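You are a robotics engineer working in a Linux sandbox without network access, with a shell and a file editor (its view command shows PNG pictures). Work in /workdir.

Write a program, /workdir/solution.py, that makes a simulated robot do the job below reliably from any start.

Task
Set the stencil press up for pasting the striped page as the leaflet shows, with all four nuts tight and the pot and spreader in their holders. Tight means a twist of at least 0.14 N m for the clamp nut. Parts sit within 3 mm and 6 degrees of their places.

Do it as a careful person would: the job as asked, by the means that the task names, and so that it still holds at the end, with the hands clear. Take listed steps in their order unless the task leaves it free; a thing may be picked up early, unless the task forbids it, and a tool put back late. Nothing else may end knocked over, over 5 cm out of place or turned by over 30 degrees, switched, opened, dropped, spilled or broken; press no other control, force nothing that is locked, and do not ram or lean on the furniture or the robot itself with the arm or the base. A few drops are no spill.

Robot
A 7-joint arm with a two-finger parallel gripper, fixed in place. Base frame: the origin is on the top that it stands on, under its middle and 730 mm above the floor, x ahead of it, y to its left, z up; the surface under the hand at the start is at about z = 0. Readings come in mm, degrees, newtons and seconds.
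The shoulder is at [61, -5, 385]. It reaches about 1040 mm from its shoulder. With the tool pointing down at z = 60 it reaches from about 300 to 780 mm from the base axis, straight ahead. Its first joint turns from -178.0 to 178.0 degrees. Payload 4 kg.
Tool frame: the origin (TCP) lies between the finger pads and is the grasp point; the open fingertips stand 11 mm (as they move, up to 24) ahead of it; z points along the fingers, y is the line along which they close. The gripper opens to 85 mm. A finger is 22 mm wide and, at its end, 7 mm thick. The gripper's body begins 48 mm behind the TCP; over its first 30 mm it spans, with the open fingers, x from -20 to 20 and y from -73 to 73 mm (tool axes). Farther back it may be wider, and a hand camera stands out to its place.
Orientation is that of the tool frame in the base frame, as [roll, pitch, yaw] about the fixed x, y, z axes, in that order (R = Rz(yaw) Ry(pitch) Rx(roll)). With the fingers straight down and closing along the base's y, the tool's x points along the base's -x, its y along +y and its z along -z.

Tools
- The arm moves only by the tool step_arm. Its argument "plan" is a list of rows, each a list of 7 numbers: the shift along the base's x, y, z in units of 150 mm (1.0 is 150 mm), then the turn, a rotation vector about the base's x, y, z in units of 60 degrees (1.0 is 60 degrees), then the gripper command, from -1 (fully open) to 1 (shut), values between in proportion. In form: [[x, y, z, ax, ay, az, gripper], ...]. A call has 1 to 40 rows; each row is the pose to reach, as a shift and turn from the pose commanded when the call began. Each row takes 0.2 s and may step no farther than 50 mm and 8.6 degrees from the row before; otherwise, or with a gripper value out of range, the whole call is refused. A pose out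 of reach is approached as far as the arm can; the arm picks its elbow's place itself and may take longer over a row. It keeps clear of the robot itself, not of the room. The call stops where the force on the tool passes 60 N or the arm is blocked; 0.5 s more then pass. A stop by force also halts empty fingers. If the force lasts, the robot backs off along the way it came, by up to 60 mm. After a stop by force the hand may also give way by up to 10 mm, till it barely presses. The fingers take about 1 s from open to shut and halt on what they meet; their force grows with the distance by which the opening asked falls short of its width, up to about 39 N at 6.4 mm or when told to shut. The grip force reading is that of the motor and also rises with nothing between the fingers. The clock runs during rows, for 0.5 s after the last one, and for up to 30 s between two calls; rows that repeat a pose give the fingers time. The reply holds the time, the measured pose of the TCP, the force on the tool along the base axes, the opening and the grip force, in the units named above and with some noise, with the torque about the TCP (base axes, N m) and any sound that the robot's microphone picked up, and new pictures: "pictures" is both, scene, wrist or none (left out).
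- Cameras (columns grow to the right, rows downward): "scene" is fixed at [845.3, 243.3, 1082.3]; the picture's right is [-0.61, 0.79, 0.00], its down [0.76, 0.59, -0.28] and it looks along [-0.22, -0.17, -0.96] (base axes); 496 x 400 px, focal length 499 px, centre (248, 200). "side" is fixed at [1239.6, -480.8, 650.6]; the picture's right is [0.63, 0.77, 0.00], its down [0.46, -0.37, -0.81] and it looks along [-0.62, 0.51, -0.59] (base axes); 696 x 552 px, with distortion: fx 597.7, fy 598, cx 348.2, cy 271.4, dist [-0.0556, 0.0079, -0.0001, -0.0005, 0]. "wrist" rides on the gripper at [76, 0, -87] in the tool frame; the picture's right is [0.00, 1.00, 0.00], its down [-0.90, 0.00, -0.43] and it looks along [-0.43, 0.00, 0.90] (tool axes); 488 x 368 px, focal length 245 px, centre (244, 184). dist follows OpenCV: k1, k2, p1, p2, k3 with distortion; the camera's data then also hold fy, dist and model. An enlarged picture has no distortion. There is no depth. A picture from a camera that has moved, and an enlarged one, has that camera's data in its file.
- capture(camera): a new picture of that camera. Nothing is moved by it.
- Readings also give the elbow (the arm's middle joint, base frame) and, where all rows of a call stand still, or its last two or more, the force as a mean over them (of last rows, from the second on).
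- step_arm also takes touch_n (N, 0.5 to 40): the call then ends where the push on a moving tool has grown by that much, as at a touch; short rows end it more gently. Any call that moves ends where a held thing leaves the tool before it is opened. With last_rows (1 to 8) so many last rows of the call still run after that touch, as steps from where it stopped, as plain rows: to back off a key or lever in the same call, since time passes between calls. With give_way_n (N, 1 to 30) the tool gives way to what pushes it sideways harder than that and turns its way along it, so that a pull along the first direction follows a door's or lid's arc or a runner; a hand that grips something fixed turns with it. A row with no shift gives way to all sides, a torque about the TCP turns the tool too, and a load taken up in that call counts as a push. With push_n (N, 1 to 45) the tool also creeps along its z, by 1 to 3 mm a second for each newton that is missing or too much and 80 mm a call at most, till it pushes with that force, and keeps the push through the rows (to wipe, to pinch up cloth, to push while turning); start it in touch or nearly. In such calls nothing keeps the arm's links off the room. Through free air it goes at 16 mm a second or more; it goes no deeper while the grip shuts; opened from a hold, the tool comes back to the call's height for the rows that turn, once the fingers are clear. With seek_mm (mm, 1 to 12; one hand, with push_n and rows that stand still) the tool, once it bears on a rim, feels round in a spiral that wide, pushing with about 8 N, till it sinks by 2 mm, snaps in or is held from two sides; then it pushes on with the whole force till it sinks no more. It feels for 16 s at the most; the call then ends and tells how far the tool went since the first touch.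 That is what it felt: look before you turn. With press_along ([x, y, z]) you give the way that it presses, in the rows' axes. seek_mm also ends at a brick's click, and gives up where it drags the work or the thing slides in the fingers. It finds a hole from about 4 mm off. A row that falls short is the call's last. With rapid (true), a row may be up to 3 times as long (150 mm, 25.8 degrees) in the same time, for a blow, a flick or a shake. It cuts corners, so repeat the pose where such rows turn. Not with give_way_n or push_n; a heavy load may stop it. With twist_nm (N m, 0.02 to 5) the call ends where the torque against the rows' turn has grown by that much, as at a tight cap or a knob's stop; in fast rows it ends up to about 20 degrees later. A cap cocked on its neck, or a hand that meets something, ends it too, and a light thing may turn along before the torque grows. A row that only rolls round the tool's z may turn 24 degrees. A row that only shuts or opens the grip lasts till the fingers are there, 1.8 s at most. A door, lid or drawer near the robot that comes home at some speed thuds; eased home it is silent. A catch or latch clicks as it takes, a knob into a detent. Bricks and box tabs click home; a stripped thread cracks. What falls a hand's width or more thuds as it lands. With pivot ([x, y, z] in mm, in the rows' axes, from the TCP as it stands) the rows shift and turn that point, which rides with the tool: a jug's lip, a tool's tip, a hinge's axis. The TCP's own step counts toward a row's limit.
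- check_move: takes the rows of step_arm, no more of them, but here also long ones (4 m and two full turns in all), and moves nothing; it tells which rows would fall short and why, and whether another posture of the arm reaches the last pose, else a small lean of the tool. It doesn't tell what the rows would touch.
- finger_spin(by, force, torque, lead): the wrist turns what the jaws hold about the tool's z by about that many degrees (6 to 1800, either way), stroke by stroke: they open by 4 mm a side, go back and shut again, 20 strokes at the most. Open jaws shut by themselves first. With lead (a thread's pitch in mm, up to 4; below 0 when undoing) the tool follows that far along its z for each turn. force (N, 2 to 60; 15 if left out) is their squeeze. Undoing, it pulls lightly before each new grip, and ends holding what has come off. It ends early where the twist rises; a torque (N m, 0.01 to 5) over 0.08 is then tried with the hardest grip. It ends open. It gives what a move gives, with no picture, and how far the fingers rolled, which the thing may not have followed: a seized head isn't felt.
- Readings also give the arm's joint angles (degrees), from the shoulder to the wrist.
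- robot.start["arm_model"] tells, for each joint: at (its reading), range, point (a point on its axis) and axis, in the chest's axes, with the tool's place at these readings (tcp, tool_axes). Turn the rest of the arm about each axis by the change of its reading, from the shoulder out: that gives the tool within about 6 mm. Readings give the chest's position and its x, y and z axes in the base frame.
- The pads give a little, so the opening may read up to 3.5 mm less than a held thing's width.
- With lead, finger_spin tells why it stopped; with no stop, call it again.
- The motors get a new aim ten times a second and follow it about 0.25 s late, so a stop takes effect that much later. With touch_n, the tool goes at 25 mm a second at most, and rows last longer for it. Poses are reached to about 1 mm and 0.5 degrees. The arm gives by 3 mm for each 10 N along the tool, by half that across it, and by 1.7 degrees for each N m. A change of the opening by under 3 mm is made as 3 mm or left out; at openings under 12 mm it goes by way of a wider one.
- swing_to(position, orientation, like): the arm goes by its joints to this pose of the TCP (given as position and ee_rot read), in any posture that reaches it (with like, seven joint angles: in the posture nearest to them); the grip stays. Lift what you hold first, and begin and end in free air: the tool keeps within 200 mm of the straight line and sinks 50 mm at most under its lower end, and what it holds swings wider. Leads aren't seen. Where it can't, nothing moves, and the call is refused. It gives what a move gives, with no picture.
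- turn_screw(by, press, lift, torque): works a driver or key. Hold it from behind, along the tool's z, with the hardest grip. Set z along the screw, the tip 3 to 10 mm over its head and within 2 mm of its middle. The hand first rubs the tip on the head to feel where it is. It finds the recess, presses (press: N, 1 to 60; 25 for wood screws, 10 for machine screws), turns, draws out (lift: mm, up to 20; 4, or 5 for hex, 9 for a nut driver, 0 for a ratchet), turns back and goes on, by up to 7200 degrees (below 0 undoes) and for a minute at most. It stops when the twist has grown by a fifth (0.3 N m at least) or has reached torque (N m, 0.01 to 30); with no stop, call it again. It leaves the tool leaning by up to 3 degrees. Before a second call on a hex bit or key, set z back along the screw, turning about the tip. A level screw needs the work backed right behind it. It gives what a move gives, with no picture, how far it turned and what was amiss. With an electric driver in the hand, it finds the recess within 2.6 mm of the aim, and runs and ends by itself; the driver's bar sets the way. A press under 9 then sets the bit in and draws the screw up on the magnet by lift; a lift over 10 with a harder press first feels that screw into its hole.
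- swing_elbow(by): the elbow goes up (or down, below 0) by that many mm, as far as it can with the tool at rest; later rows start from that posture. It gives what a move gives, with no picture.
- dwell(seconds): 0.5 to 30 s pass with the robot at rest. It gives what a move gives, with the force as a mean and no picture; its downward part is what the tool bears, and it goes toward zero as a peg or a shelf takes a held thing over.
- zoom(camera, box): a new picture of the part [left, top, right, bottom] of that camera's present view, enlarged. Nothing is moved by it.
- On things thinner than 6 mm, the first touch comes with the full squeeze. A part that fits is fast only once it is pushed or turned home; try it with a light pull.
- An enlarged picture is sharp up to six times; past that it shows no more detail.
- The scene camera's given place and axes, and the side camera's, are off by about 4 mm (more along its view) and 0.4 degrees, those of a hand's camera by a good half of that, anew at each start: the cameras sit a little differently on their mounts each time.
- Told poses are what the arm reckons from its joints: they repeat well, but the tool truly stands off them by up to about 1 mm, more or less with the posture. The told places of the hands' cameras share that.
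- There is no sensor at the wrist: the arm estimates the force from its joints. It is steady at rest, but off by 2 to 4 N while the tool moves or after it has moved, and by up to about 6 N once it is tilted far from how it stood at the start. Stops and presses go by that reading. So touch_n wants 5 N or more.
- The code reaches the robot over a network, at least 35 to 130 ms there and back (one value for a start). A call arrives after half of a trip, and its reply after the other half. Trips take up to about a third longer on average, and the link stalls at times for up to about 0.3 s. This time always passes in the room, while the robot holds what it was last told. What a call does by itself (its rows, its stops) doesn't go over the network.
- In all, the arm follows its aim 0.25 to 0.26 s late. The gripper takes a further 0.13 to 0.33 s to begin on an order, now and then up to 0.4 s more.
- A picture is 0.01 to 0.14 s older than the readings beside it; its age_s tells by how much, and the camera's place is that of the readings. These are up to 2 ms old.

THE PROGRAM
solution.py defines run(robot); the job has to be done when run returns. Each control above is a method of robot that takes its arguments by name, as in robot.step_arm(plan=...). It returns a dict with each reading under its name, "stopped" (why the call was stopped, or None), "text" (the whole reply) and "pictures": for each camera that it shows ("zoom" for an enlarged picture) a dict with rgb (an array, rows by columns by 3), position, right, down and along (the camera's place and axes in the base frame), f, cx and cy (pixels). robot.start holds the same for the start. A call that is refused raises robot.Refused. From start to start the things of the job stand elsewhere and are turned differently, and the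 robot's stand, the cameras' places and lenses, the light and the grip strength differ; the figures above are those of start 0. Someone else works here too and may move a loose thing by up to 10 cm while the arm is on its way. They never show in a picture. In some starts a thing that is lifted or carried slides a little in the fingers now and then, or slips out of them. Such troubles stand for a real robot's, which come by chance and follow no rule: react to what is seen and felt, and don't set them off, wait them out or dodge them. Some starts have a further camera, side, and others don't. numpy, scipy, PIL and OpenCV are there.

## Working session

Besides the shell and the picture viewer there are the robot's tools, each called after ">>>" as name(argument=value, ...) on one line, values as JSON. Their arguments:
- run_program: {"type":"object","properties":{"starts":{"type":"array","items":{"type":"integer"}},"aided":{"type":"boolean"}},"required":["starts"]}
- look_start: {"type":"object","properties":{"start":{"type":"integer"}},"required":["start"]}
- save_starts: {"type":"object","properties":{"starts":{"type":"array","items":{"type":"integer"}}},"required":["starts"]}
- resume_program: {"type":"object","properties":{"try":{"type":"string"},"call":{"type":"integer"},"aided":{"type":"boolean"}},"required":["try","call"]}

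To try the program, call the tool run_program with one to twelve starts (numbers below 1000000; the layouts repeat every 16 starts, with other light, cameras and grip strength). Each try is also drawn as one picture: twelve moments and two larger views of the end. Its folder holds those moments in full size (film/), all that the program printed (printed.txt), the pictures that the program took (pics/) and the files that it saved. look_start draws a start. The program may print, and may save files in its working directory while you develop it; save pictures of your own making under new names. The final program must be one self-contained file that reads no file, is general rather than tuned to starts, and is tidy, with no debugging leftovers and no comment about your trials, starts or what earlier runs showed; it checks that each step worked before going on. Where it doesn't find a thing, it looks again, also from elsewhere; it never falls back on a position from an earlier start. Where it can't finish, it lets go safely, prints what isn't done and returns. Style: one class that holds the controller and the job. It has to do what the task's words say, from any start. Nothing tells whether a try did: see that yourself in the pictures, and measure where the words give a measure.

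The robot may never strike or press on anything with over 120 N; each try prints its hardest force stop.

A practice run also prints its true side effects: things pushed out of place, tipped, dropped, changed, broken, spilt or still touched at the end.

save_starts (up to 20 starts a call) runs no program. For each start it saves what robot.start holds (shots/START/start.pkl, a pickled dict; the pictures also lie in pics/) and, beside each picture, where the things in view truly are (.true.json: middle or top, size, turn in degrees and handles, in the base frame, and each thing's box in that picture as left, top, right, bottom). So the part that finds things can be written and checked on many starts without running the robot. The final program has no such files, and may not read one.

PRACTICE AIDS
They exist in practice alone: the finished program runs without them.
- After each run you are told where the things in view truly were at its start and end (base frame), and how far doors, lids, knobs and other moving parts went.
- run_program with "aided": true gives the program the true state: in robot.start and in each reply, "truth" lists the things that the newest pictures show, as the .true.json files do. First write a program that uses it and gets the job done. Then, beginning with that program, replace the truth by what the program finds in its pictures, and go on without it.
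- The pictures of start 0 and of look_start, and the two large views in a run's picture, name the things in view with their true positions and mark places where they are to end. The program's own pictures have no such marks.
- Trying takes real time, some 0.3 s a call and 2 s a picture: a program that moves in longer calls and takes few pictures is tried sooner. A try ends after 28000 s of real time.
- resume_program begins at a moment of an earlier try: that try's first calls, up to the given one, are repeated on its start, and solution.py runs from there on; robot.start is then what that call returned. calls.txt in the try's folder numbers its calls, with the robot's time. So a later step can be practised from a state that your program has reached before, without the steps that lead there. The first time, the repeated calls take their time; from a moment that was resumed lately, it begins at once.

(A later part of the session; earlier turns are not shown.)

```bash
cd /workdir && cat src/10_head* src/15_looks* src/17_grips*
```

```text
"""Sets the stencil press up as its leaflet shows.

Every part is found by fitting a model of its edges to pictures of the hand camera, which is
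first calibrated on the press. Grasps are planned against a model of the room, and each part is
measured again in the hand and at its place. Lengths are mm, angles degrees, poses 4 x 4.
The press frame lies on the table under the middle of the press, with y towards the leaflet.
"""
from functools import lru_cache
from itertools import product
from types import SimpleNamespace as Record

import cv2
import numpy as np
from scipy.spatial.transform import Rotation

X, Y, Z = np.eye(3)
LEAST_SCORE, SURE = 0.55, 0.72
SWELL = 0.15
TIGHT = 0.2


# ---------------------------------------------------------------- poses

def shift(*offset):
    pose = np.eye(4)
    pose[:3, 3] = np.ravel(offset)
    return pose


def turn(axis, angle=1.0):
    pose = np.eye(4)
    pose[:3, :3] = cv2.Rodrigues(np.radians(angle) * np.asarray(axis, float))[0]
    return pose


def inverse(pose):
    return np.linalg.inv(pose)


def carry(pose, points):
    return np.asarray(points, float) @ pose[:3, :3].T + pose[:3, 3]


def unit(vectors):
    return vectors / np.maximum(np.linalg.norm(vectors, axis=-1, keepdims=True), 1e-9)


def angle_between(a, b):
    return np.degrees(np.arctan2(np.linalg.norm(np.cross(a, b)), np.dot(a, b)))


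def difference(start, end):
    """The shift and the rotation vector that lead from one pose to another."""
    spin = Rotation.from_matrix(end[:3, :3] @ start[:3, :3].T).as_rotvec(degrees=True)
    return end[:3, 3] - start[:3, 3], spin


def moved(pose, offset, spin=(0, 0, 0)):
    """The pose shifted, and turned about its own origin, along the base's axes."""
    result = turn(spin) @ pose
    result[:3, 3] = pose[:3, 3] + offset
    return result


def aimed(pose, column, direction):
    """The pose after the least turn that lays one of its axes along a direction."""
    axis = pose[:3, column]
    return moved(pose, 0, unit(np.cross(axis, direction)) * angle_between(axis, direction))


def distance(a, b):
    """How far apart the origins of two poses are."""
    return np.linalg.norm(a[:3, 3] - b[:3, 3])


# ---------------------------------------------------------------- solids

def box(x0, x1, y0, y1, z0, z1):
    return [(x0 + x1) / 2, (y0 + y1) / 2, (z0 + z1) / 2,
            abs(x1 - x0) / 2, abs(y1 - y0) / 2, abs(z1 - z0) / 2, 0]


def cylinder(x, y, radius, z0, z1):
    return [x, y, (z0 + z1) / 2, radius, radius, abs(z1 - z0) / 2, 1]


def posed(solids, pose):
    """Rows of [middle, half sizes, round or not, axes] in the frame that the pose is given in."""
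    solids = np.array(solids, float)
    axes = np.tile(pose[:3, :3].ravel(), (len(solids), 1))
    return np.hstack([carry(pose, solids[:, :3]), solids[:, 3:7], axes])


def within(solids, points):
    """The points in the frame of each solid."""
    return (points[None] - solids[:, None, :3]) @ solids[:, 7:].reshape(-1, 3, 3)


def gaps(solids, points):
    """The signed distance of each point (columns) from each solid (rows)."""
    local = within(solids, points)
    beyond = np.abs(local) - solids[:, None, 3:6]
    rounds = solids[:, 6] > 0
    beyond[rounds, :, 0] = np.linalg.norm(local[rounds, :, :2], axis=2) - solids[rounds, 3:4]
    beyond[rounds, :, 1] = -1e3
    return np.linalg.norm(np.maximum(beyond, 0), axis=2) + np.minimum(beyond.max(2), 0)


def clearance(solids, points, limit=60.0):
    """The least distance between points and solids, up to a limit."""
    middle = points.mean(0)
    radius = np.linalg.norm(points - middle, axis=1).max()
    near = gaps(solids, middle[None])[:, 0] < radius + limit
    return min(gaps(solids[near], points).min(), limit) if near.any() else limit


def hidden(solids, eye, points):
    """Which points have a solid between themselves and the eye."""
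    start = within(solids, eye[None])
    ray = within(solids, points) - start
    ray[np.abs(ray) < 1e-9] = 1e-9
    half = solids[:, None, 3:6]
    first, last = (-np.sign(ray) * half - start) / ray, (np.sign(ray) * half - start) / ray
    enter, leave = first.max(2), last.min(2)
    rounds = solids[:, 6] > 0
    flat_start, flat_ray = start[rounds, :, :2], ray[rounds, :, :2]
    a, b = (flat_ray ** 2).sum(2), (flat_start * flat_ray).sum(2)
    root = b * b - a * ((flat_start ** 2).sum(2) - solids[rounds, 3:4] ** 2)
    width = np.sqrt(np.maximum(root, 0))
    enter[rounds] = np.maximum(enter[rounds], (-b - width) / a)
    leave[rounds] = np.minimum(leave[rounds], (-b + width) / a)
    return ((enter < leave) & (enter < 1) & (enter > 0)).any(0)


def surface(solids, spacing):
    """Points all over the surfaces of solids."""
    points = []
    for *middle, hx, hy, hz, is_round in solids:
        counts = [int(np.ceil(2 * half / spacing)) + 1 for half in (hx, hy, hz)]
        cube = np.array(list(product(*(np.linspace(-1, 1, count) for count in counts))))
        cube = cube[np.abs(cube).max(1) == 1]
        if is_round:
            cube[:, :2] = unit(cube[:, :2]) * np.abs(cube[:, :2]).max(1, keepdims=True)
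        points.append(cube * [hx, hy, hz] + middle)
    return np.vstack(points)


# ---------------------------------------------------------------- edges
# An edge sample is a row of: point, tangent, the normals of its two faces, the way outward,
# the change of colour to expect on that way (weights of red, green and blue), and its sort.

PRINTED, SHARP, OUTLINE = range(3)
ANY = (0, 0, 0)
DARK = (1 / 3, 1 / 3, 1 / 3)
LIGHT = (-1 / 3, -1 / 3, -1 / 3)
RED = (-0.7, 0.7, 0)
TEAL = (1, -0.7, -0.3)
YELLOW = (-0.15, -0.75, 0.9)
NOT_PINK = (0.8, -0.8, 0)


def circle(x, y, radius, count=32):
    angles = np.arange(count) * 2 * np.pi / count
    normals = np.stack([np.cos(angles), np.sin(angles), 0 * angles], 1)
    return [x, y, 0] + radius * normals, normals


def polygon(corners, spacing, margin=2.0):
    """Points and outward normals along a polygon that runs anticlockwise."""
    corners = np.array([[x, y, 0.0] for x, y in corners])
    points, normals = [], []
    for start, end in zip(corners, np.roll(corners, -1, 0)):
        length, along = np.linalg.norm(end - start), unit(end - start)
        for run in np.linspace(margin, length - margin, max(5, int(length / spacing))):
            points.append(start + run * along)
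            normals.append(np.cross(along, Z))
    return np.array(points), np.array(normals)


def rectangle(x0, x1, y0, y1, spacing, margin=2.0):
    return polygon([(x0, y0), (x1, y0), (x1, y1), (x0, y1)], spacing, margin)


def samples(points, tangents, face_a, face_b, outward, colour, sort):
    columns = np.broadcast_arrays(points, tangents, face_a, face_b, outward, np.array(colour))
    return np.hstack([*columns, np.full((len(points), 1), sort)])


def mark(line, z, colour, side=1):
    """A line on a flat face, such as the rim of a hole."""
    points, normals = line
    return samples(points + z * Z, np.cross(Z, normals), side * Z, side * Z, normals, colour,
                   PRINTED)


def rim(line, z, side, colour, sort=SHARP):
    """The top (side 1) or bottom (side -1) edge of an upright wall."""
    points, normals = line
    return samples(points + z * Z, np.cross(Z, normals), side * Z, normals, normals + side * Z,
                   colour, sort)


def wall(x, y, radius, heights, colour):
    """The two lines along which a round wall is seen in outline."""
    points, normals = circle(x, y, radius, 36)
    before, after = carry(turn(Z, -5), normals), carry(turn(Z, 5), normals)
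    return np.vstack([samples(points + z * Z, Z, before, after, normals, colour, OUTLINE)
                      for z in heights])


def relaid(edges, pose):
    edges = edges.copy()
    edges[:, :15] = (edges[:, :15].reshape(-1, 5, 3) @ pose[:3, :3].T).reshape(-1, 15)
    edges[:, :3] += pose[:3, 3]
    return edges


def shape(solids, edges, spacing=4.0):
    skin = surface(solids, spacing)
    return Record(solids=solids, edges=np.vstack(edges), skin=skin,
                  radius=np.linalg.norm(skin, axis=1).max())


# ---------------------------------------------------------------- the kit

STUDS = [(-111, 24), (41, 24), (-111, -60), (41, -60)]
PIN_HOLES = [(-77, 78), (7, 78)]
WELL, SOCKET = (97, 40), (97, -55)
BOARD_TOP, RECESS_FLOOR, PRESS_TOP, SOCKET_TOP, STUD_TOP = 8, 19, 22, 38, 47
WELL_FLOOR, SOCKET_FLOOR = 11, 11.5
LEAFLET_FACE = turn(X, 60) @ shift(0, 0, 3)
LEAFLET_PICTURES = [[(56, 16), (146, 16), (146, 86), (56, 86)],
                    [(-159, 39), (-63, 19), (-40, 72), (-133, 93)]]
BLADE = [(-4, 29), (4, 29), (9.9, 38), (7.8, 64), (-7.8, 64), (-9.9, 38)]
BOTH_SIDES = (1, -1)

SHAPES = {
    "press": shape(
        [box(-133, 133, -102, 102, BOARD_TOP, RECESS_FLOOR),
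         box(-133, -93, -102, 102, 15, PRESS_TOP), box(23, 133, -102, 102, 15, PRESS_TOP),
         box(-93, 23, -102, -89, 15, PRESS_TOP), box(-93, 23, 91, 102, 15, PRESS_TOP),
         cylinder(*SOCKET, 12, PRESS_TOP, SOCKET_TOP),
         *(cylinder(*stud, 3, PRESS_TOP, STUD_TOP - 1) for stud in STUDS)],
        [rim(rectangle(-133, 133, -102, 102, 5), PRESS_TOP, 1, NOT_PINK),
         mark(rectangle(-93, 23, -89, 91, 6), PRESS_TOP, DARK),
         mark(circle(*WELL, 27.6), PRESS_TOP, ANY),
         rim(circle(*SOCKET, 12), SOCKET_TOP, 1, TEAL),
         wall(*SOCKET, 12, range(25, 37, 2), TEAL),
         mark(circle(*SOCKET, 6.7, 20), SOCKET_TOP, DARK),
         *(mark(circle(*hole, 3.43, 16), RECESS_FLOOR, DARK) for hole in PIN_HOLES),
         *(mark(circle(*stud, 2.02, 12), STUD_TOP, ANY) for stud in STUDS),
         *(wall(*stud, 3, np.arange(38, 44.1, 1.5), ANY) for stud in STUDS)], 30),
    "leaflet": shape(
        [box(-212, 212, 0, 306, -12, 0)],
        [relaid(mark(polygon(corners, 5), 0, DARK), LEAFLET_FACE) for corners in LEAFLET_PICTURES]
        + [relaid(mark(circle(133, 63, 8.5), 0, DARK), LEAFLET_FACE)], 100),
    "page": shape(
        [box(-57, 57, -89, 89, 0, 2.8), box(-15, 15, 70, 84, 2.8, 15)],
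        [mark(rectangle(-52.6, 52.6, -85.2, 63, 4), 3, LIGHT),
         rim(rectangle(-56.7, 56.7, -88.7, 88.7, 6), 2.6, 1, ANY, OUTLINE),
         rim(rectangle(-56.7, 56.7, -88.7, 88.7, 6), 0.2, -1, ANY, OUTLINE),
         *(mark(circle(x, 77, 3.7, 24), 2.8, ANY) for x in (-42, 42))], 9),
    "stencil": shape(
        [box(-88, 88, -62, 62, 0, 3), box(-15, 15, -62, -50, 3, 15)],
        [rim(rectangle(-87.8, 87.8, -61.8, 61.8, 4, 5), 2.8, 1, TEAL, OUTLINE),
         rim(rectangle(-87.8, 87.8, -61.8, 61.8, 4, 5), 0.2, -1, TEAL, OUTLINE),
         rim(rectangle(-14.7, 14.7, -61.7, -50.3, 2), 14.7, 1, ANY, OUTLINE),
         mark(rectangle(-50, 50, -50, 50, 6), 3, ANY),
         *(mark(circle(x, y, 3.9, 20), 3, ANY) for x in (-76, 76) for y in (-42, 42))], 9),
    "bar": shape(
        [box(-10, 10, -60, 60, -6, 6)],
        [*(rim(rectangle(-10, 10, -60, 60, 3, 3), 6 * side, side, YELLOW) for side in BOTH_SIDES),
         *(mark(circle(0, y, 3.9, 20), 6 * side, DARK, side)
           for y in (-42, 42) for side in BOTH_SIDES)]),
    "nut": shape(
        [cylinder(0, 0, 11, -3, 6), cylinder(0, 0, 7, -6, -3)],
        [rim(circle(0, 0, 10.85, 48), 6, 1, YELLOW),
         rim(circle(0, 0, 10.85, 48), -3, -1, YELLOW),
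         rim(circle(0, 0, 7, 14), -6, -1, ANY),
         *(mark(circle(0, 0, 3.3, 24), 6 * side, ANY, side) for side in BOTH_SIDES),
         wall(0, 0, 10.95, np.linspace(-2, 5, 7), YELLOW)], 3),
    "pin": shape(
        [cylinder(0, 0, 7, -6, 6), cylinder(0, 0, 3, -15, -6)],
        [rim(circle(0, 0, 6.65), 5.65, 1, RED, OUTLINE),
         rim(circle(0, 0, 6.8), -5.8, -1, RED, OUTLINE),
         wall(0, 0, 6.92, np.linspace(-5, 4, 8), RED),
         wall(0, 0, 3, np.linspace(-13.5, -7, 8), ANY),
         rim(circle(0, 0, 2.8, 20), -14.8, -1, ANY, OUTLINE)], 2.5),
    "pot": shape(
        [cylinder(0, 0, 26, -22, 22)],
        [rim(circle(0, 0, 25.7, 64), 21.7, 1, DARK, OUTLINE),
         rim(circle(0, 0, 26, 64), 12, -1, DARK),
         wall(0, 0, 26, np.linspace(13, 20, 5), DARK),
         wall(0, 0, 26, np.linspace(-19, 10, 12), ANY),
         rim(circle(0, 0, 25.5, 48), -21.5, -1, ANY, OUTLINE)], 7),
    "spreader": shape(
        [cylinder(0, 0, 6, -39.5, 27), box(-8, 8, -0.8, 0.8, 37, 63.5)],
        [wall(0, 0, 6, np.linspace(-37, 22, 30), ANY),
         rim(circle(0, 0, 4.6, 24), -39.5, -1, ANY, OUTLINE),
         *(relaid(rim(polygon(BLADE, 1.5), 0.9 * side, side, ANY, OUTLINE), turn(X, 90))[5:]
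           for side in BOTH_SIDES)]),
}

# What is fixed round the press: table, board, corner blocks, pin rack, spreader rest, walls.
WALLS = [box(610, 700, -2000, 700, -700, 2000), box(-2000, 700, 620, 700, -700, 2000)]
FIXTURES = [box(-2000, 610, -2000, 620, -50, 0), box(-400, 400, -140, 180, 0, BOARD_TOP),
            *(box(104 * x, 141 * x, 73 * y, 110 * y, BOARD_TOP, 17)
              for x, y in product(BOTH_SIDES, BOTH_SIDES)),
            box(-70, 10, 138, 162, BOARD_TOP, 19),
            *(box(x - 3, x + 3, -8, 20, BOARD_TOP, 15) for x in (210, 259)),
            *(box(x - 3, x + 3, y - 3, y + 3, 15, 20) for x in (210, 259) for y in (-4.5, 16.5)),
            *WALLS]
ANY_PART = box(-450, 400, -190, 200, 0, 40)
SAFE_HEIGHT = 64
BACK = 15
STAND = [box(-90, 130, -135, 295, 55, 102), cylinder(0, 0, 115, 0, 60),
         cylinder(60, 0, 52, 100, 440), cylinder(-10, 200, 60, 100, 1500)]


# ---------------------------------------------------------------- the hand

CAMERA_PLACE = np.array([75.7, 0, -87.3])
CAMERA = shift(CAMERA_PLACE) @ turn(Y, -25.5) @ turn(Z, 90)
WRIST = [box(-20, 20, -68, 68, -90, -48), cylinder(0, 0, 39, -140, -78),
         box(-60, -35, -19, 19, -128, -76)]
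BEHIND_CAMERA = [box(35, 98, -16, 16, -120, -76), box(40, 88, -46, 46, -175, -128),
                 cylinder(0, 0, 47, -355, -140)]


def fingertip(opening):
    """How far the fingertips stand ahead of the TCP."""
    return np.interp(opening, [0, 22, 40, 52, 60, 72, 85], [24.2, 24, 22.6, 20.7, 19.1, 15.8, 11.1])


def fingers(opening):
    """The solids of the two finger ends, and those of their links."""
    inner, tip = opening / 2, fingertip(opening)
    ends, links = [], []
    for side in BOTH_SIDES:
        ends += [box(-11, 11, side * inner, side * (inner + 7.5), tip - 38, tip),
                 box(-8, 8, side * inner, side * (inner + 13), tip - 38, tip - 7)]
        links += [box(-19, 19, side * inner, side * (inner + 28), tip - 56, tip - 36),
                  box(-20, 20, 0, side * min(76, inner + 52), -92, tip - 54)]
    return ends, links


@lru_cache(maxsize=None)
def hand_skin(opening):
    """Points on the finger ends, and points on the rest of the hand."""
    ends, links = fingers(opening)
    return surface(ends, 3.8), surface(links + WRIST + BEHIND_CAMERA, 19)




# ---------------------------------------------------------------- colours

def ramp(value, low, high):
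    return np.clip((value - low) / (high - low), 0, 1)


def tints(colours, spacing):
    """How much each point of a white-balanced plan view is of each of the kit's colours."""
    red, green, blue = np.log(colours + 4).transpose(2, 0, 1)
    warm, cold, light = red - green, blue - green, (red + green + blue) / 3
    around = cv2.medianBlur(np.uint8(np.clip(light * 40, 0, 255)), int(30 / spacing) * 2 + 1) / 40
    brass = ramp(-cold, 0.42, 0.65) * ramp(warm, -0.15, 0)
    return {"pink": ramp(warm + 0.6 * cold, 0.06, 0.24),
            "red": ramp(warm + 0.5 * cold, 0.55, 0.8),
            "brass": brass,
            "wood": ramp(-cold, 0.1, 0.22) * ramp(warm, -0.05, 0.05) * (1 - 0.7 * brass),
            "teal": ramp(-warm, 0.35, 0.6),
            "mint": ramp(-warm, 0.03, 0.12),
            "black": ramp(np.median(light) - light, 0.55, 0.95),
            "bright": ramp(np.abs(light - around), 0.04, 0.14)}


def looks(height, spacing, yaws, least, *patches):
    """How a thing looks from above: patches of (tint, weight, area, area left out)."""
    return Record(height=height, spacing=spacing, yaws=yaws, least=least, patches=patches)


def patch(x0, x1, y0, y1):
    return box(x0, x1, y0, y1, -99, 99)


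def disc(radius):
    return cylinder(0, 0, radius, -99, 99)


def spot(tint, inner, outer):
    return (tint, 1, disc(inner), None), (tint, -0.7, disc(outer + 8), disc(outer))


BOARD_PATCH, PRESS_PATCH = patch(-400, 400, -140, 180), patch(-133, 133, -102, 102)
LOOKS = {
    "press": looks(14, 8, range(0, 360, 3), 0.1,
                   ("pink", 1, BOARD_PATCH, PRESS_PATCH), ("pink", -0.5, PRESS_PATCH, None),
                   ("pink", -0.6, patch(-440, 440, -180, 220), BOARD_PATCH)),
    "page": looks(11, 3, range(0, 360, 4), 0.45,
                  ("brass", 0.7, patch(-48, 48, -38, -5), None),
                  ("brass", -0.5, patch(-60, 60, -55, 12), patch(-52, 52, -42, -1)),
                  ("mint", 0.3, patch(-48, 48, -75, -42), None)),
    "stencil": looks(11, 3, range(0, 180, 4), 0.35,
                     ("teal", 1, patch(-88, 88, -62, 62), patch(-50, 50, -50, 50)),
                     ("teal", -0.5, patch(-100, 100, -74, 74), patch(-88, 88, -62, 62))),
    "bar": looks(16, 2, range(0, 180, 5), 0.35,
                 ("wood", 1, patch(-9, 9, -58, 58), None),
                 ("wood", -0.4, patch(-22, 22, -72, 72), patch(-13, 13, -62, 62))),
    "nut": looks(14, 2, [0], 0.25, *spot("brass", 11, 17)),
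    "pin": looks(20, 1.5, [0], 0.25, *spot("red", 7, 12)),
    "pot": looks(48, 3, [0], 0.25, *spot("black", 24, 34)),
    "spreader": looks(18, 1.5, range(0, 360, 6), 0.35,
                      ("bright", 0.5, patch(-38, 26, -4, 4), None),
                      ("bright", 0.5, patch(38, 62, -7, 7), None),
                      ("bright", -0.4, patch(-50, 74, -18, 18), patch(-42, 66, -9, 9)),
                      ("pink", 0.3, patch(-38, 26, -4, 4), None),
                      ("pink", -0.3, patch(38, 62, -7, 7), None)),
}


# From where the table is looked over: the point aimed at, the distance and the slant.
STATIONS = [(230, 10, 400, 0, 0), (-250, 20, 400, 0, 0), (0, 30, 340, 0, -0.2),
            (-380, 60, 330, 0.3, -0.3), (-200, -90, 300, 0, -0.4), (-200, 170, 300, -0.3, -0.3),
            (200, 170, 300, 0.3, -0.3), (300, -60, 300, -0.3, -0.3), (0, -90, 300, 0, -0.5),
            (0, 150, 300, 0, 0)]


def plan_grid(x0, x1, y0, y1, spacing, height=0.0):
    xs, ys = np.meshgrid(np.arange(x0, x1 + 0.1, spacing), np.arange(y0, y1 + 0.1, spacing))
    return np.dstack([xs, ys, np.full_like(xs, height, float)])


@lru_cache(maxsize=None)
def stamps(kind, yaw):
    """For each tint, the kernel that picks a thing out of a plan view."""
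    look = LOOKS[kind]
    reach = max(np.hypot(abs(area[0]) + area[3], abs(area[1]) + area[4])
                for _, _, area, _ in look.patches)
    reach = np.ceil(reach / look.spacing) * look.spacing
    grid = plan_grid(-reach, reach, -reach, reach, look.spacing)
    kernels = {}
    for tint, weight, *areas in look.patches:
        solids = posed([area for area in areas if area], turn(Z, yaw))
        inside = (gaps(solids, grid.reshape(-1, 3)) <= 0).reshape(-1, *grid.shape[:2])
        mask = inside[0] & ~inside[1:].any(0)
        kernels[tint] = kernels.get(tint, 0) + np.float32(weight * mask / mask.sum())
    return kernels


# ---------------------------------------------------------------- places and grips

def spins(count):
    return [turn(Z, 360 * k / count) for k in range(count)]


# The turns after which a part is as it was.
FLIP = turn(Y, 180)
SYMMETRIES = {"page": spins(1), "stencil": spins(1), "nut": spins(24), "pin": spins(24),
              "pot": spins(24), "spreader": spins(2),
              "bar": spins(2) + [spin @ FLIP for spin in spins(2)]}
ROUND = ("nut", "pin", "pot")


def lying(height):
    return [spin @ shift(0, 0, height) @ turn(Y, 90) for spin in spins(8)]


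# The ways in which a part can lie on a level top, the usual one first.
RESTS = {"page": [np.eye(4)],
         "stencil": spins(2),
         "bar": [shift(0, 0, 6), shift(0, 0, 10) @ turn(Y, 90)],
         "nut": [shift(0, 0, 6), shift(0, 0, 6) @ FLIP, *lying(10.8)],
         "pin": [shift(0, 0, 15), shift(0, 0, 6) @ FLIP, *lying(7)],
         "pot": [shift(0, 0, 22), *(rest @ shift(0, 0, -17) for rest in lying(26))],
         "spreader": [shift(0, 0, 6) @ turn(Y, 90) @ turn(Z, 90)]}

# The ways in which a part is put down for a new grip. A bar on edge is let go aslant, and a pin
# does not stand on its shank.
STAGES = {kind: [spin @ RESTS[kind][0] for spin in spins(12)] for kind in RESTS}
STAGES["bar"] += [spin @ shift(0, 0, 13) @ turn(Y, 40) for spin in spins(6)]
STAGES.update(nut=RESTS["nut"], pin=RESTS["pin"][1:], pot=RESTS["pot"][:1])
THREAD = 5.6


def job_step(kind, x, y, z, entry, play):
    """A part's place in the press frame, the length of what guides it there, and its play."""
    return Record(kind=kind, place=shift(x, y, z), entry=entry, play=play, part=None)


def job_steps():
    """The steps of the leaflet, in their order. A nut is placed on the top of its thread."""
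    return [job_step("page", -35, 1, RECESS_FLOOR, 3, 1.2),
            *(job_step("pin", *hole, PRESS_TOP + 6, 9, 0.6) for hole in PIN_HOLES),
            job_step("stencil", -35, -18, PRESS_TOP, 25, 1.0),
            *(job_step("bar", x, -18, 31, 22, 1.0) for x in (-111, 41)),
            *(job_step("nut", *STUDS[k], 43 + THREAD, 4.4, 0.6) for k in (0, 3, 1, 2)),
            job_step("pot", *WELL, WELL_FLOOR + 22, PRESS_TOP - WELL_FLOOR, 1.7),
            job_step("spreader", *SOCKET, SOCKET_FLOOR + 39.5, SOCKET_TOP - SOCKET_FLOOR, 2.0)]


def hold(middle, yaw, width, patch_size, cost=0.0, leans=range(-180, 180, 10), spare=14, tipped=0):
    """Two opposite faces of a part: where, how far apart, and the half sizes of their patch."""
    return Record(frame=shift(middle) @ turn(Z, yaw) @ turn(X, 180 - tipped), width=width,
                  cost=cost, patch=patch_size, leans=leans, opening=width + spare)


SLIGHT = range(-60, 61, 10)
HOLDS = {
    "page": [*(hold((0, 77, 9), yaw, 14, (10, 6), 0, SLIGHT) for yaw in (0, 180)),
             *(hold((0, 77, 9), yaw, 30, (7, 6), 1, SLIGHT) for yaw in (90, 270))],
    "stencil": [*(hold((0, -56, 9), yaw, 12, (10, 6), 0, SLIGHT) for yaw in (0, 180)),
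                *(hold((0, -56, 9), yaw, 30, (6, 6), 1, SLIGHT) for yaw in (90, 270))],
    "bar": [*(hold((0, y, 0), 90, 20, (10, 6), abs(y) / 25, SLIGHT) for y in (0, -25, 25)),
            hold((0, 0, 0), 90, 20, (10, 6), 1.5, SLIGHT, 5),
            hold((0, 0, 0), 90, 12, (10, 10), 3, SLIGHT, 5, tipped=90)],
    "nut": [hold((0, 0, 1.5), 0, 22, (0, 4.5)), hold((0, 0, 1.5), 0, 22, (0, 4.5), 1.5, spare=6)],
    "pin": [hold((0, 0, 0), 0, 14, (0, 6)), hold((0, 0, 0), 0, 14, (0, 6), 1.5, spare=6)],
    "pot": [hold((0, 0, 5), 0, 52, (0, 11), spare=18)],
    "spreader": [hold((0, 0, 2), 90 + roll, 12, (0, 10), abs(roll) / 40 + 2 * (side > 0),
                      range(35 * side, 146 * side, 5 * side), 22)
                 for roll in (0, -30, 30) for side in BOTH_SIDES],
}


@lru_cache(maxsize=None)
def grips(kind):
    """The ways to hold a part: the tool's pose in its frame, and a cost for a scant hold."""
    rows = []
    for family, (faces, lean) in enumerate((faces, lean) for faces in HOLDS[kind]
                                           for lean in faces.leans):
        contact = np.array(list(product(np.linspace(-1, 1, 5), [0], np.linspace(-0.95, 0.95, 11))))
        contact = carry(turn(Y, -lean), contact * [faces.patch[0], 0, faces.patch[1]])
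        for aside, depth in product((0, -4, 4, -8, 8), np.arange(-3, 14, 1.0)):
            covered = np.mean((np.abs(contact[:, 0] + aside) <= 10.5) & (contact[:, 2] < depth))
            if covered >= 0.3:
                tool = faces.frame @ turn(Y, lean) @ shift(-aside, 0, depth - fingertip(faces.width))
                cost = faces.cost + 5 * (1 - covered) ** 2 + 0.03 * abs(aside) + 0.01 * depth
                rows.append((tool, cost, faces.width, faces.opening, family))
    return Record(**dict(zip(("tool", "cost", "width", "opening", "family"),
                             map(np.array, zip(*rows)))))
```

```bash
cd /workdir && cat src/20_arm* src/30_vision*
```

```text
class PressSetter:
    """The controller of the arm and the job."""

    def __init__(self, robot):
        self.robot = robot
        model = robot.start["arm_model"]
        points = np.array(model["point"])
        self.shoulder = np.array([*points[0, :2], robot.start["chest position"][2]])
        self.upper_arm = np.linalg.norm(points[3] - points[1])
        self.forearm = np.linalg.norm(points[5] - points[3])
        self.hand_length = np.linalg.norm(model["tcp"] - points[5])
        told = self.camera_pose(robot.start["pictures"]["wrist"]) @ inverse(CAMERA)
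        self.bias = np.array(robot.start["position"]) - told[:3, 3]
        self.note(robot.start)
        self.commanded = self.tool.copy()
        self.grip_command = -1.0
        self.mount = np.eye(4)
        self.white = np.ones(3)
        self.press = None
        self.leaflet = None
        self.parts = []
        self.held = None
        self.shunned = []
        self.steps = job_steps()

    # ------------------------------------------------------------ kinematics

    def posture(self, poses):
        """Azimuth, shoulder, elbow, wrist swing (two) and wrist twist for one pose or many."""
        x, y, z = (poses[..., :3, 3] - self.hand_length * poses[..., :3, 2] - self.shoulder).T
        a, b = self.upper_arm, self.forearm
        elbow = np.arccos(np.clip((x * x + y * y + z * z - a * a - b * b) / (2 * a * b), -1, 1))
        pitch = np.arctan2(np.hypot(x, y), z) - np.arctan2(b * np.sin(elbow), a + b * np.cos(elbow))
        azimuth = np.arctan2(y, x)
        forearm = Rotation.from_euler("ZY", np.stack([azimuth, pitch + elbow], -1)).as_matrix()
        wrist = np.swapaxes(forearm, -1, -2) @ poses[..., :3, :3]
        swing = unit(np.stack([-wrist[..., 1, 2], wrist[..., 0, 2]], -1))
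        swing *= np.arccos(np.clip(wrist[..., 2, 2:], -1, 1))
        twist = np.arctan2(wrist[..., 1, 0] - wrist[..., 0, 1], -wrist[..., 0, 0] - wrist[..., 1, 1])
        return np.degrees(np.stack([azimuth, pitch, elbow, *swing.T, twist], -1))

    def pose_of(self, posture):
        azimuth, pitch, elbow, swing_x, swing_y, twist = posture
        return (shift(self.shoulder) @ turn(Z, azimuth) @ turn(Y, pitch)
                @ shift(0, 0, self.upper_arm) @ turn(Y, elbow) @ shift(0, 0, self.forearm)
                @ turn([swing_x, swing_y, 0]) @ turn(Z, 180 - twist)
                @ shift(0, 0, self.hand_length))

    @staticmethod
    def joint_angles(posture):
        azimuth, pitch, elbow, swing_x, swing_y, twist = posture
        side = 1 if swing_y >= 0 else -1
        roll = np.degrees(np.arctan2(side * swing_x, side * swing_y))
        return [azimuth, pitch, 0.0, elbow, roll, side * np.hypot(swing_x, swing_y), twist - roll]

    def strain(self, poses):
        """A cost that grows towards the limits of the joints, and is endless beyond them."""
        azimuth, _, elbow, swing_x, swing_y, twist = self.posture(poses).T
        bend = np.hypot(swing_x, swing_y)
        roll = np.abs(twist - np.degrees(np.arctan2(swing_x, np.maximum(swing_y, 20))))
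        within_limits = ((20 < elbow) & (elbow < 141) & (np.abs(azimuth) < 110) & (bend < 108)
                         & (np.abs(twist) < 160) & (roll < 165))
        cost = (3 * ramp(-elbow, -45, -20) ** 2 + 2 * ramp(elbow, 125, 141) ** 2
                + ramp(bend, 90, 108) ** 2 + (twist / 160) ** 4 + 0.2 * (twist / 160) ** 2
                + 0.5 * ramp(-bend, -20, 0) + (swing_x / 60) ** 2)
        return np.where(within_limits, cost, np.inf)

    def present_posture(self):
        posture, roll = self.posture(self.tool), self.reading["joint angles"][6]
        if abs(posture[5] - roll) > 240:
            posture[5] += 360 * np.sign(roll)
        return posture

    # ------------------------------------------------------------ the room

    def solids(self, without=None):
        """Everything that is known to stand in the room, but for one part or fixed thing."""
        found = [posed(STAND, np.eye(4))]
        if without != "press":
            found.append(posed(FIXTURES + SHAPES["press"].solids, self.press))
        if self.leaflet is not None and without != "leaflet":
            found.append(posed(SHAPES["leaflet"].solids, self.leaflet @ LEAFLET_FACE))
        found += [posed(SHAPES[part.kind].solids, part.pose) for part in self.parts
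                  if part is not without and part is not self.held]
        return np.vstack(found)

    def hand_fits(self, pose, opening, solids, finger_gap, body_gap):
        ends, body = hand_skin(round(opening))
        return (clearance(solids, carry(pose, ends), finger_gap) >= finger_gap
                and clearance(solids, carry(pose, body), body_gap) >= body_gap)

    def links(self, posture):
        """Points along the upper arm and the forearm; the elbow is the tenth."""
        upper = shift(self.shoulder) @ turn(Z, posture[0]) @ turn(Y, posture[1])
        lower = upper @ shift(0, 0, self.upper_arm) @ turn(Y, posture[2])
        line = np.linspace(0.1, 1, 10)[:, None] * Z
        return np.vstack([carry(upper, line * self.upper_arm), carry(lower, line * self.forearm)])

    def wall_gap(self, posture):
        return gaps(posed(WALLS, self.press), self.links(posture)[9:]).min()

    def arm_fits(self, posture):
        """Whether the two long links keep clear of the leaflet and the walls."""
        leaflet = posed(SHAPES["leaflet"].solids, self.leaflet @ LEAFLET_FACE)
        return gaps(leaflet, self.links(posture)).min() > 68 and self.wall_gap(posture) > 125

    # ------------------------------------------------------------ moving

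    def note(self, reply):
        self.reading = reply
        self.tool = shift(np.array(reply["position"]) - self.bias)
        self.tool[:3, :3] = Rotation.from_euler("xyz", reply["ee_rot"], degrees=True).as_matrix()
        self.opening = reply["opening"]

    def follow(self, poses, **options):
        """Runs through the poses; tells why the arm stopped early, or None."""
        for first in range(0, len(poses), 40):
            chunk = poses[first:first + 40]
            steps = [difference(self.commanded, pose) for pose in chunk]
            plan = [[*(offset / 150).tolist(), *(spin / 60).tolist(), float(self.grip_command)]
                    for offset, spin in steps]
            self.note(self.robot.step_arm(plan=plan, **options))
            if self.reading["stopped"]:
                self.commanded = self.tool.copy()
                return self.reading["stopped"]
            self.commanded = chunk[-1].copy()
        return None

    @staticmethod
    def between(start, end, step):
        offset, spin = difference(start, end)
        count = max(1, int(np.ceil(max(np.linalg.norm(offset) / step, np.linalg.norm(spin) / 8))))
        return [moved(start, offset * k / count, spin * k / count) for k in range(1, count + 1)]

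    def glide(self, target, step=15.0, **options):
        """Goes along a straight line, by so many mm a row."""
        return self.follow(self.between(self.commanded, target, step), **options)

    def set_opening(self, opening):
        self.grip_command = np.clip(1 - 2 * opening / 85, -1, 1)
        self.follow([self.commanded])

    def route(self, target):
        """Poses through free air to the target, arching as high as need be; None if none do."""
        start, end = self.present_posture(), self.posture(target)
        solids = np.vstack([self.solids(), posed([ANY_PART], self.press)])
        load = None if self.held is None else carry(self.held.in_hand, SHAPES[self.held.kind].skin)
        count = int(max(np.abs(end - start).max() / 7, distance(self.tool, target) / 25, 2)) + 1

        def room(pose):
            ends, body = hand_skin(round(self.opening))
            points = [ends[::4], body] + ([] if load is None else [load])
            return min(clearance(solids, carry(pose, cloud), 25) for cloud in points)

        ends_room = np.array([room(self.tool), room(target)])
        for arch in (0, 4, 8, 13, 20, 28, 38):
            shares = np.linspace(0, 1, count + arch // 2 + 1)[1:-1]
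            poses = []
            for share in shares:
                posture = start + share * (end - start)
                posture[1] -= arch * np.sqrt(np.sin(np.pi * share))
                pose = self.pose_of(posture)
                gone = np.array([distance(pose, self.tool), distance(pose, target)])
                needed = min(22, *(ends_room - 2 + 0.15 * gone))
                if not self.arm_fits(posture) or room(pose) < needed:
                    break
                poses.append(pose)
            else:
                return poses + [target]
        return None

    def travel(self, target):
        """Goes through free air to the target; tells whether the tool got there."""
        for _ in range(3):
            corners = self.route(target)
            if corners is None:
                return False
            rows = self.rows_along([self.commanded] + corners)
            near_wall = min(self.wall_gap(self.posture(row)) for row in rows) < 240
            stride = 4 if near_wall else 40
            for first in range(0, len(rows), stride):
                self.lift_elbow()
                if self.follow(rows[first:first + stride]):
                    break
            self.lift_elbow()
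            if self.held is not None and self.opening < 3:
                return False
            offset, spin = difference(self.tool, target)
            if np.linalg.norm(offset) < 3 and np.linalg.norm(spin) < 2:
                return True
            self.commanded = self.tool.copy()
            self.straighten_elbow()
        return False

    def lift_elbow(self):
        """The elbow drifts to the side of where the plans expect it; brings it back in time."""
        posture = self.posture(self.tool)
        drift = np.linalg.norm(self.links(posture)[9] - self.reading["elbow"])
        if drift > min(110, self.wall_gap(posture) - 105):
            self.note(self.robot.swing_elbow(by=150))
            print("  elbow", drift, self.wall_gap(posture), np.linalg.norm(self.links(posture)[9] - self.reading["elbow"]), self.reading["stopped"], difference(self.commanded, self.tool), self.reading["joint angles"])  # DEV

    @staticmethod
    def rows_along(corners):
        """Rows at an even pace along a chain of poses, slower at both ends."""
        steps = [difference(a, b) for a, b in zip(corners, corners[1:])]
        lengths = [max(np.linalg.norm(offset) / 42, np.linalg.norm(spin) / 8, 1e-6)
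                   for offset, spin in steps]
        ends = np.concatenate([[0], np.cumsum(lengths)])
        paces = np.array([0.5] + [1.0] * int(np.ceil(ends[-1] - 0.9)) + [0.4])
        rows = []
        for run in np.cumsum(paces) * ends[-1] / paces.sum():
            index = min(np.searchsorted(ends, run) - 1, len(steps) - 1)
            share = (run - ends[index]) / lengths[index]
            rows.append(moved(corners[index], steps[index][0] * share, steps[index][1] * share))
        return rows

    def swing(self, target):
        """Goes by the joints into the plain, elbow-up posture at the target."""
        orientation = Rotation.from_matrix(target[:3, :3]).as_euler("xyz", degrees=True)
        try:
            self.note(self.robot.swing_to(
                position=(target[:3, 3] + self.bias).tolist(), orientation=orientation.tolist(),
                like=[float(angle) for angle in self.joint_angles(self.posture(target))]))
        except self.robot.Refused:
            return False
        self.commanded = self.tool.copy() if self.reading["stopped"] else target.copy()
        return not self.reading["stopped"]

    def straighten_elbow(self):
        """Rises well clear of everything and takes the plain posture there."""
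        posture = self.present_posture()
        while self.pose_of(posture)[2, 3] < 400 and posture[1] > -20:
            posture[1] -= 2
        self.follow(self.rows_along([self.commanded, self.pose_of(posture)]))
        posture[2:] = np.clip(posture[2:], [30, -20, 20, -120], [130, 20, 90, 120])
        self.swing(self.pose_of(posture))

    # ------------------------------------------------------------ pictures

    @staticmethod
    def camera_pose(picture):
        pose = shift(picture["position"])
        axes = np.array([picture["right"], picture["down"], picture["along"]]).T
        pose[:3, :3] = Rotation.from_matrix(axes).as_matrix()
        return pose

    def view_of(self, picture, on_hand=True):
        told = self.camera_pose(picture)
        return Record(image=cv2.GaussianBlur(picture["rgb"].astype(np.float32), (0, 0), 0.8),
                      told=told, tool=told @ inverse(CAMERA) if on_hand else self.tool,
                      on_hand=on_hand, opening=self.opening, focal=picture["f"],
                      centre=np.array([picture["cx"], picture["cy"]]) - 0.5)

    def eye(self, view):
        """The pose of the camera that took a view."""
        return view.told @ self.mount if view.on_hand else view.told

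    def project(self, view, points):
        local = carry(inverse(self.eye(view)), points)
        return view.centre + view.focal * local[..., :2] / np.maximum(local[..., 2:], 1)

    def ray(self, view, pixels):
        flat = (np.asarray(pixels, float) - view.centre) / view.focal
        local = np.concatenate([flat, np.ones_like(flat[..., :1])], -1)
        return unit(local @ self.eye(view)[:3, :3].T)

    def on_level(self, view, pixels, height):
        """Where the rays through pixels meet a level plane."""
        origin, rays = self.eye(view)[:3, 3], self.ray(view, pixels)
        return origin + rays * (height - origin[2]) / np.minimum(rays[..., 2:], -0.05)

    @staticmethod
    def colours(image, pixels):
        """The colours at an array of rows of pixels."""
        pixels = pixels.astype(np.float32)
        return cv2.remap(image, pixels[..., 0], pixels[..., 1], cv2.INTER_LINEAR)

    @staticmethod
    def in_frame(view, pixels, margin=2):
        size = np.array(view.image.shape[1::-1])
        return ((pixels >= margin) & (pixels <= size - 1 - margin)).all(-1)

    @staticmethod
    def hand_solids(view):
        ends, links = fingers(view.opening)
        solids = posed(ends + links + WRIST, view.tool)
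        solids[:, 3:6] += [0.8, 0.2, 0.8]
        return solids

    def look(self, points=None):
        """A picture of the hand camera: whole, or enlarged round some points."""
        if points is None:
            return self.view_of(self.robot.capture(camera="wrist")["pictures"]["wrist"])
        whole = self.robot.start["pictures"]["wrist"]
        size = np.array(whole["rgb"].shape[1::-1], float)
        frame = Record(told=self.tool @ CAMERA, on_hand=True, focal=whole["f"],
                       centre=np.array([whole["cx"], whole["cy"]]))
        pixels = np.clip(self.project(frame, points), 0, size)
        low, high = pixels.min(0), pixels.max(0)
        half = size / 2 * np.clip(((high - low + 22) / size).max(), 1 / 6, 1)
        middle = np.clip((low + high) / 2, half, size - half)
        if half[0] > 0.47 * size[0]:
            return self.look()
        area = np.concatenate([middle - half, middle + half]).round().tolist()
        return self.view_of(self.robot.zoom(camera="wrist", box=area)["pictures"]["zoom"])

    # ------------------------------------------------------------ fitting edges

    def visible_edges(self, kind, pose, view, others):
        """The edge samples of a thing that a view should show, in the thing's frame."""
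        edges = SHAPES[kind].edges
        eye = self.eye(view)[:3, 3]
        sight = unit(carry(inverse(pose), eye) - edges[:, :3])
        a, b = (edges[:, 6:9] * sight).sum(1), (edges[:, 9:12] * sight).sum(1)
        sort = edges[:, 18]
        outline = (a * b < 0) & (sort != PRINTED)
        crease = (np.minimum(a, b) > 0.15) & (sort == SHARP)
        edges = edges.copy()
        edges[crease, 15:18] = ANY
        keep = outline | crease | ((a > 0.17) & (sort == PRINTED))
        keep &= np.abs((edges[:, 3:6] * sight).sum(1)) < 0.97
        keep &= self.in_frame(view, self.project(view, carry(pose, edges[:, :3])), 5)
        edges, sight = edges[keep], sight[keep]
        if not len(edges):
            return edges
        lifted = carry(pose, edges[:, :3] + 0.5 * edges[:, 12:15] + 1.2 * sight)
        own = [] if kind == "leaflet" else [posed(SHAPES[kind].solids, pose)]
        solids = np.vstack([others, self.hand_solids(view)] + own)
        solids = solids[solids[:, 2] + np.linalg.norm(solids[:, 3:6], axis=1) > lifted[:, 2].min()]
        return edges[~hidden(solids, eye, lifted)]

    def match_edges(self, edges, pose, view, reach):
        """Searches the picture across each edge sample, as far as the reach (mm)."""
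        points = carry(pose, edges[:, :3])
        pixels = self.project(view, points)
        along, outward = (self.project(view, carry(pose, edges[:, :3] + 0.1 * way)) - pixels
                          for way in (edges[:, 3:6], edges[:, 12:15]))
        along = unit(along)
        normals = along[:, ::-1] * [1, -1]
        normals *= np.where((normals * outward).sum(1) < 0, -1, 1)[:, None]
        scale = view.focal / carry(inverse(self.eye(view)), points)[:, 2]
        span = np.maximum(reach * scale, 2.0)
        step = np.maximum(span / 12, 0.5)
        offsets = np.arange(-14, 15) * step[:, None]
        line = pixels[:, None] + offsets[..., None] * normals[:, None]
        aside = (along * np.maximum(step, 1)[:, None])[:, None]
        profile = sum(self.colours(view.image, line + k * aside) for k in (-1, 0, 1)) / 3
        profile /= profile.mean(1, keepdims=True) + 25
        change = (profile[:, 4:] + profile[:, 3:-1] - profile[:, 1:-3] - profile[:, :-4]) / 2
        cue = edges[:, 15:18]
        known = np.abs(cue).sum(1) > 0
        strength = np.where(known[:, None], (change * cue[:, None]).sum(2),
                            np.linalg.norm(change, axis=2) / 2)
        strength *= self.in_frame(view, line[:, :-4], 0) & self.in_frame(view, line[:, 4:], 0)
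        offsets = offsets[:, 2:-2]
        peaks = (strength[:, 1:-1] >= strength[:, :-2]) & (strength[:, 1:-1] > strength[:, 2:])
        rating = peaks * strength[:, 1:-1] * np.exp(-(offsets[:, 1:-1] / span[:, None]) ** 2)
        rating *= np.abs(offsets[:, 1:-1]) <= span[:, None]
        rows, best = np.arange(len(edges)), rating.argmax(1) + 1
        before, peak, after = (strength[rows, best + k] for k in (-1, 0, 1))
        fine = 0.5 * (before - after) / np.minimum(before - 2 * peak + after, -1e-6)
        found = offsets[rows, best] + np.clip(fine, -1, 1) * step
        weight = np.clip((peak - 0.012) / 0.04, 0, 1) * (rating.max(1) > 0)
        return Record(view=view, points=edges[:, :3], normals=normals, scale=scale, span=span,
                      pixels=pixels + found[:, None] * normals, weight=weight, known=known,
                      swells=scale * (edges[:, 18] != PRINTED))

    def misses(self, match, pose):
        """How many pixels each sample lies off the edge that was found for it."""
        pixels = self.project(match.view, carry(pose, match.points))
        return ((pixels - match.pixels) * match.normals).sum(1)

    @staticmethod
    def trust(match, misses, reach):
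        """Robust weights of matched samples; far off, only edges of known colour count fully."""
        share = np.where(match.known | (reach < 1.3), 1.0, 0.25)
        noise = np.hypot(0.7, 0.3 * reach * match.scale)
        return match.weight * share / (1 + (misses / noise) ** 2) ** 2 / noise ** 2

    def fit(self, kind, guess, views, reach, spread, axes=None, without=None):
        """The pose of a thing that best explains the views, and the share of edges that agree.

        spread tells how far the guess may be off along and about the axes of a frame. Outlines
        may seem a little swollen or shrunk, so that is fitted too rather than taken for depth.
        """
        others = self.solids(kind if kind in ("press", "leaflet") else without)
        others = others[others[:, 3:6].max(1) < 500]
        if self.held is not None and self.held is not without:
            others = np.vstack([others, posed(SHAPES[self.held.kind].solids,
                                              self.tool @ self.held.in_hand)])
        whiten = np.eye(7) / SWELL
        whiten[:6, :6] = np.kron(np.eye(2), np.eye(3) if axes is None else axes[:3, :3].T)
        whiten[:6] /= np.array(spread, float)[:, None]
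        prior = whiten.T @ whiten
        pose, swell, matches = guess, 0.0, []
        reaches = [reach * 0.7 ** k for k in range(12) if reach * 0.7 ** k > 0.55] + [0.5, 0.5]
        for reach in reaches:
            seen = [(self.visible_edges(kind, pose, view, others), view) for view in views]
            matches = [self.match_edges(edges, pose, view, reach) for edges, view in seen
                       if len(edges) > 4]
            for _ in range(3):
                normal = prior.copy()
                pull = prior @ np.hstack([*difference(guess, pose), swell])
                for match in matches:
                    misses = self.misses(match, pose) + swell * match.swells
                    slopes = np.column_stack([self.slopes(match, pose), match.swells])
                    weights = self.trust(match, misses, reach) * max(1, reach) ** 2
                    weighted = slopes.T * weights * min(1, 50 / len(weights))
                    normal += weighted @ slopes
                    pull += weighted @ misses
                step = -np.linalg.solve(normal, pull)
                pose, swell = moved(pose, step[:3], step[3:6]), swell + step[6]
        self.swell = swell  # DEV
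        return pose, self.agreement(matches, pose, swell)

    def agreement(self, matches, pose, swell):
        """The share of edges that lie where they should, as a mean over two crossing directions
        in which straight lines alone count for little."""
        expected, met = 3 * np.eye(2), np.zeros((2, 2))
        for match in matches:
            near = np.abs(self.misses(match, pose) + swell * match.swells) < 1 + 0.25 * match.scale
            expected += match.normals.T @ match.normals
            met += (match.normals.T * match.weight * near) @ match.normals
        self.old = np.trace(met) / (np.trace(expected) + 2)  # DEV
        return np.sqrt(max(np.linalg.det(met), 0) / np.linalg.det(expected))

    def slopes(self, match, pose):
        """How the misses change with a shift and a turn of the pose."""
        eye = self.eye(match.view)
        points = carry(pose, match.points)
        local = carry(inverse(eye), points)
        depthwise = -(match.normals * local[:, :2]).sum(1) / local[:, 2]
        by_shift = np.column_stack([match.normals, depthwise]) @ eye[:3, :3].T
        by_shift *= (match.view.focal / local[:, 2])[:, None]
        return np.hstack([by_shift, np.radians(np.cross(points - pose[:3, 3], by_shift))])

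    def calibrate(self, views):
        """Finds how the camera sits on its mount, together with the pose of the press."""
        def varied(step):
            mount = start_mount @ moved(np.eye(4), step[:3], step[3:6])
            return mount, moved(start_press, step[6:9], step[9] * Z)

        start_mount, start_press, state = self.mount, self.press, np.zeros(10)
        prior = np.diag(1 / np.array([3, 3, 3, 0.4, 0.4, 0.4, 10, 10, 0.06, 3]) ** 2)
        nothing = posed(STAND, np.eye(4))
        for reach in (18, 13, 9, 6, 4, 3, 2, 1.5, 1, 0.7, 0.5):
            seen = [(self.visible_edges("press", self.press, view, nothing), view) for view in views]
            matches = [self.match_edges(edges, self.press, view, reach) for edges, view in seen
                       if len(edges) > 4]

            def all_misses(step):
                self.mount, self.press = varied(step)
                return [self.misses(match, self.press) for match in matches]

            for _ in range(3):
                nudged = [np.concatenate(all_misses(state + 0.01 * way)) for way in np.eye(10)]
                misses = all_misses(state)
                weights = np.concatenate([self.trust(match, miss, reach)
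                                          for match, miss in zip(matches, misses)])
                weights *= 0.2 * max(1, reach) ** 2
                misses = np.concatenate(misses)
                slopes = (np.array(nudged) - misses) / 0.01
                state = state - np.linalg.solve((slopes * weights) @ slopes.T + prior,
                                                (slopes * weights) @ misses + prior @ state)
            self.mount, self.press = varied(state)
        return np.mean(np.abs(misses) < 1.2)
```

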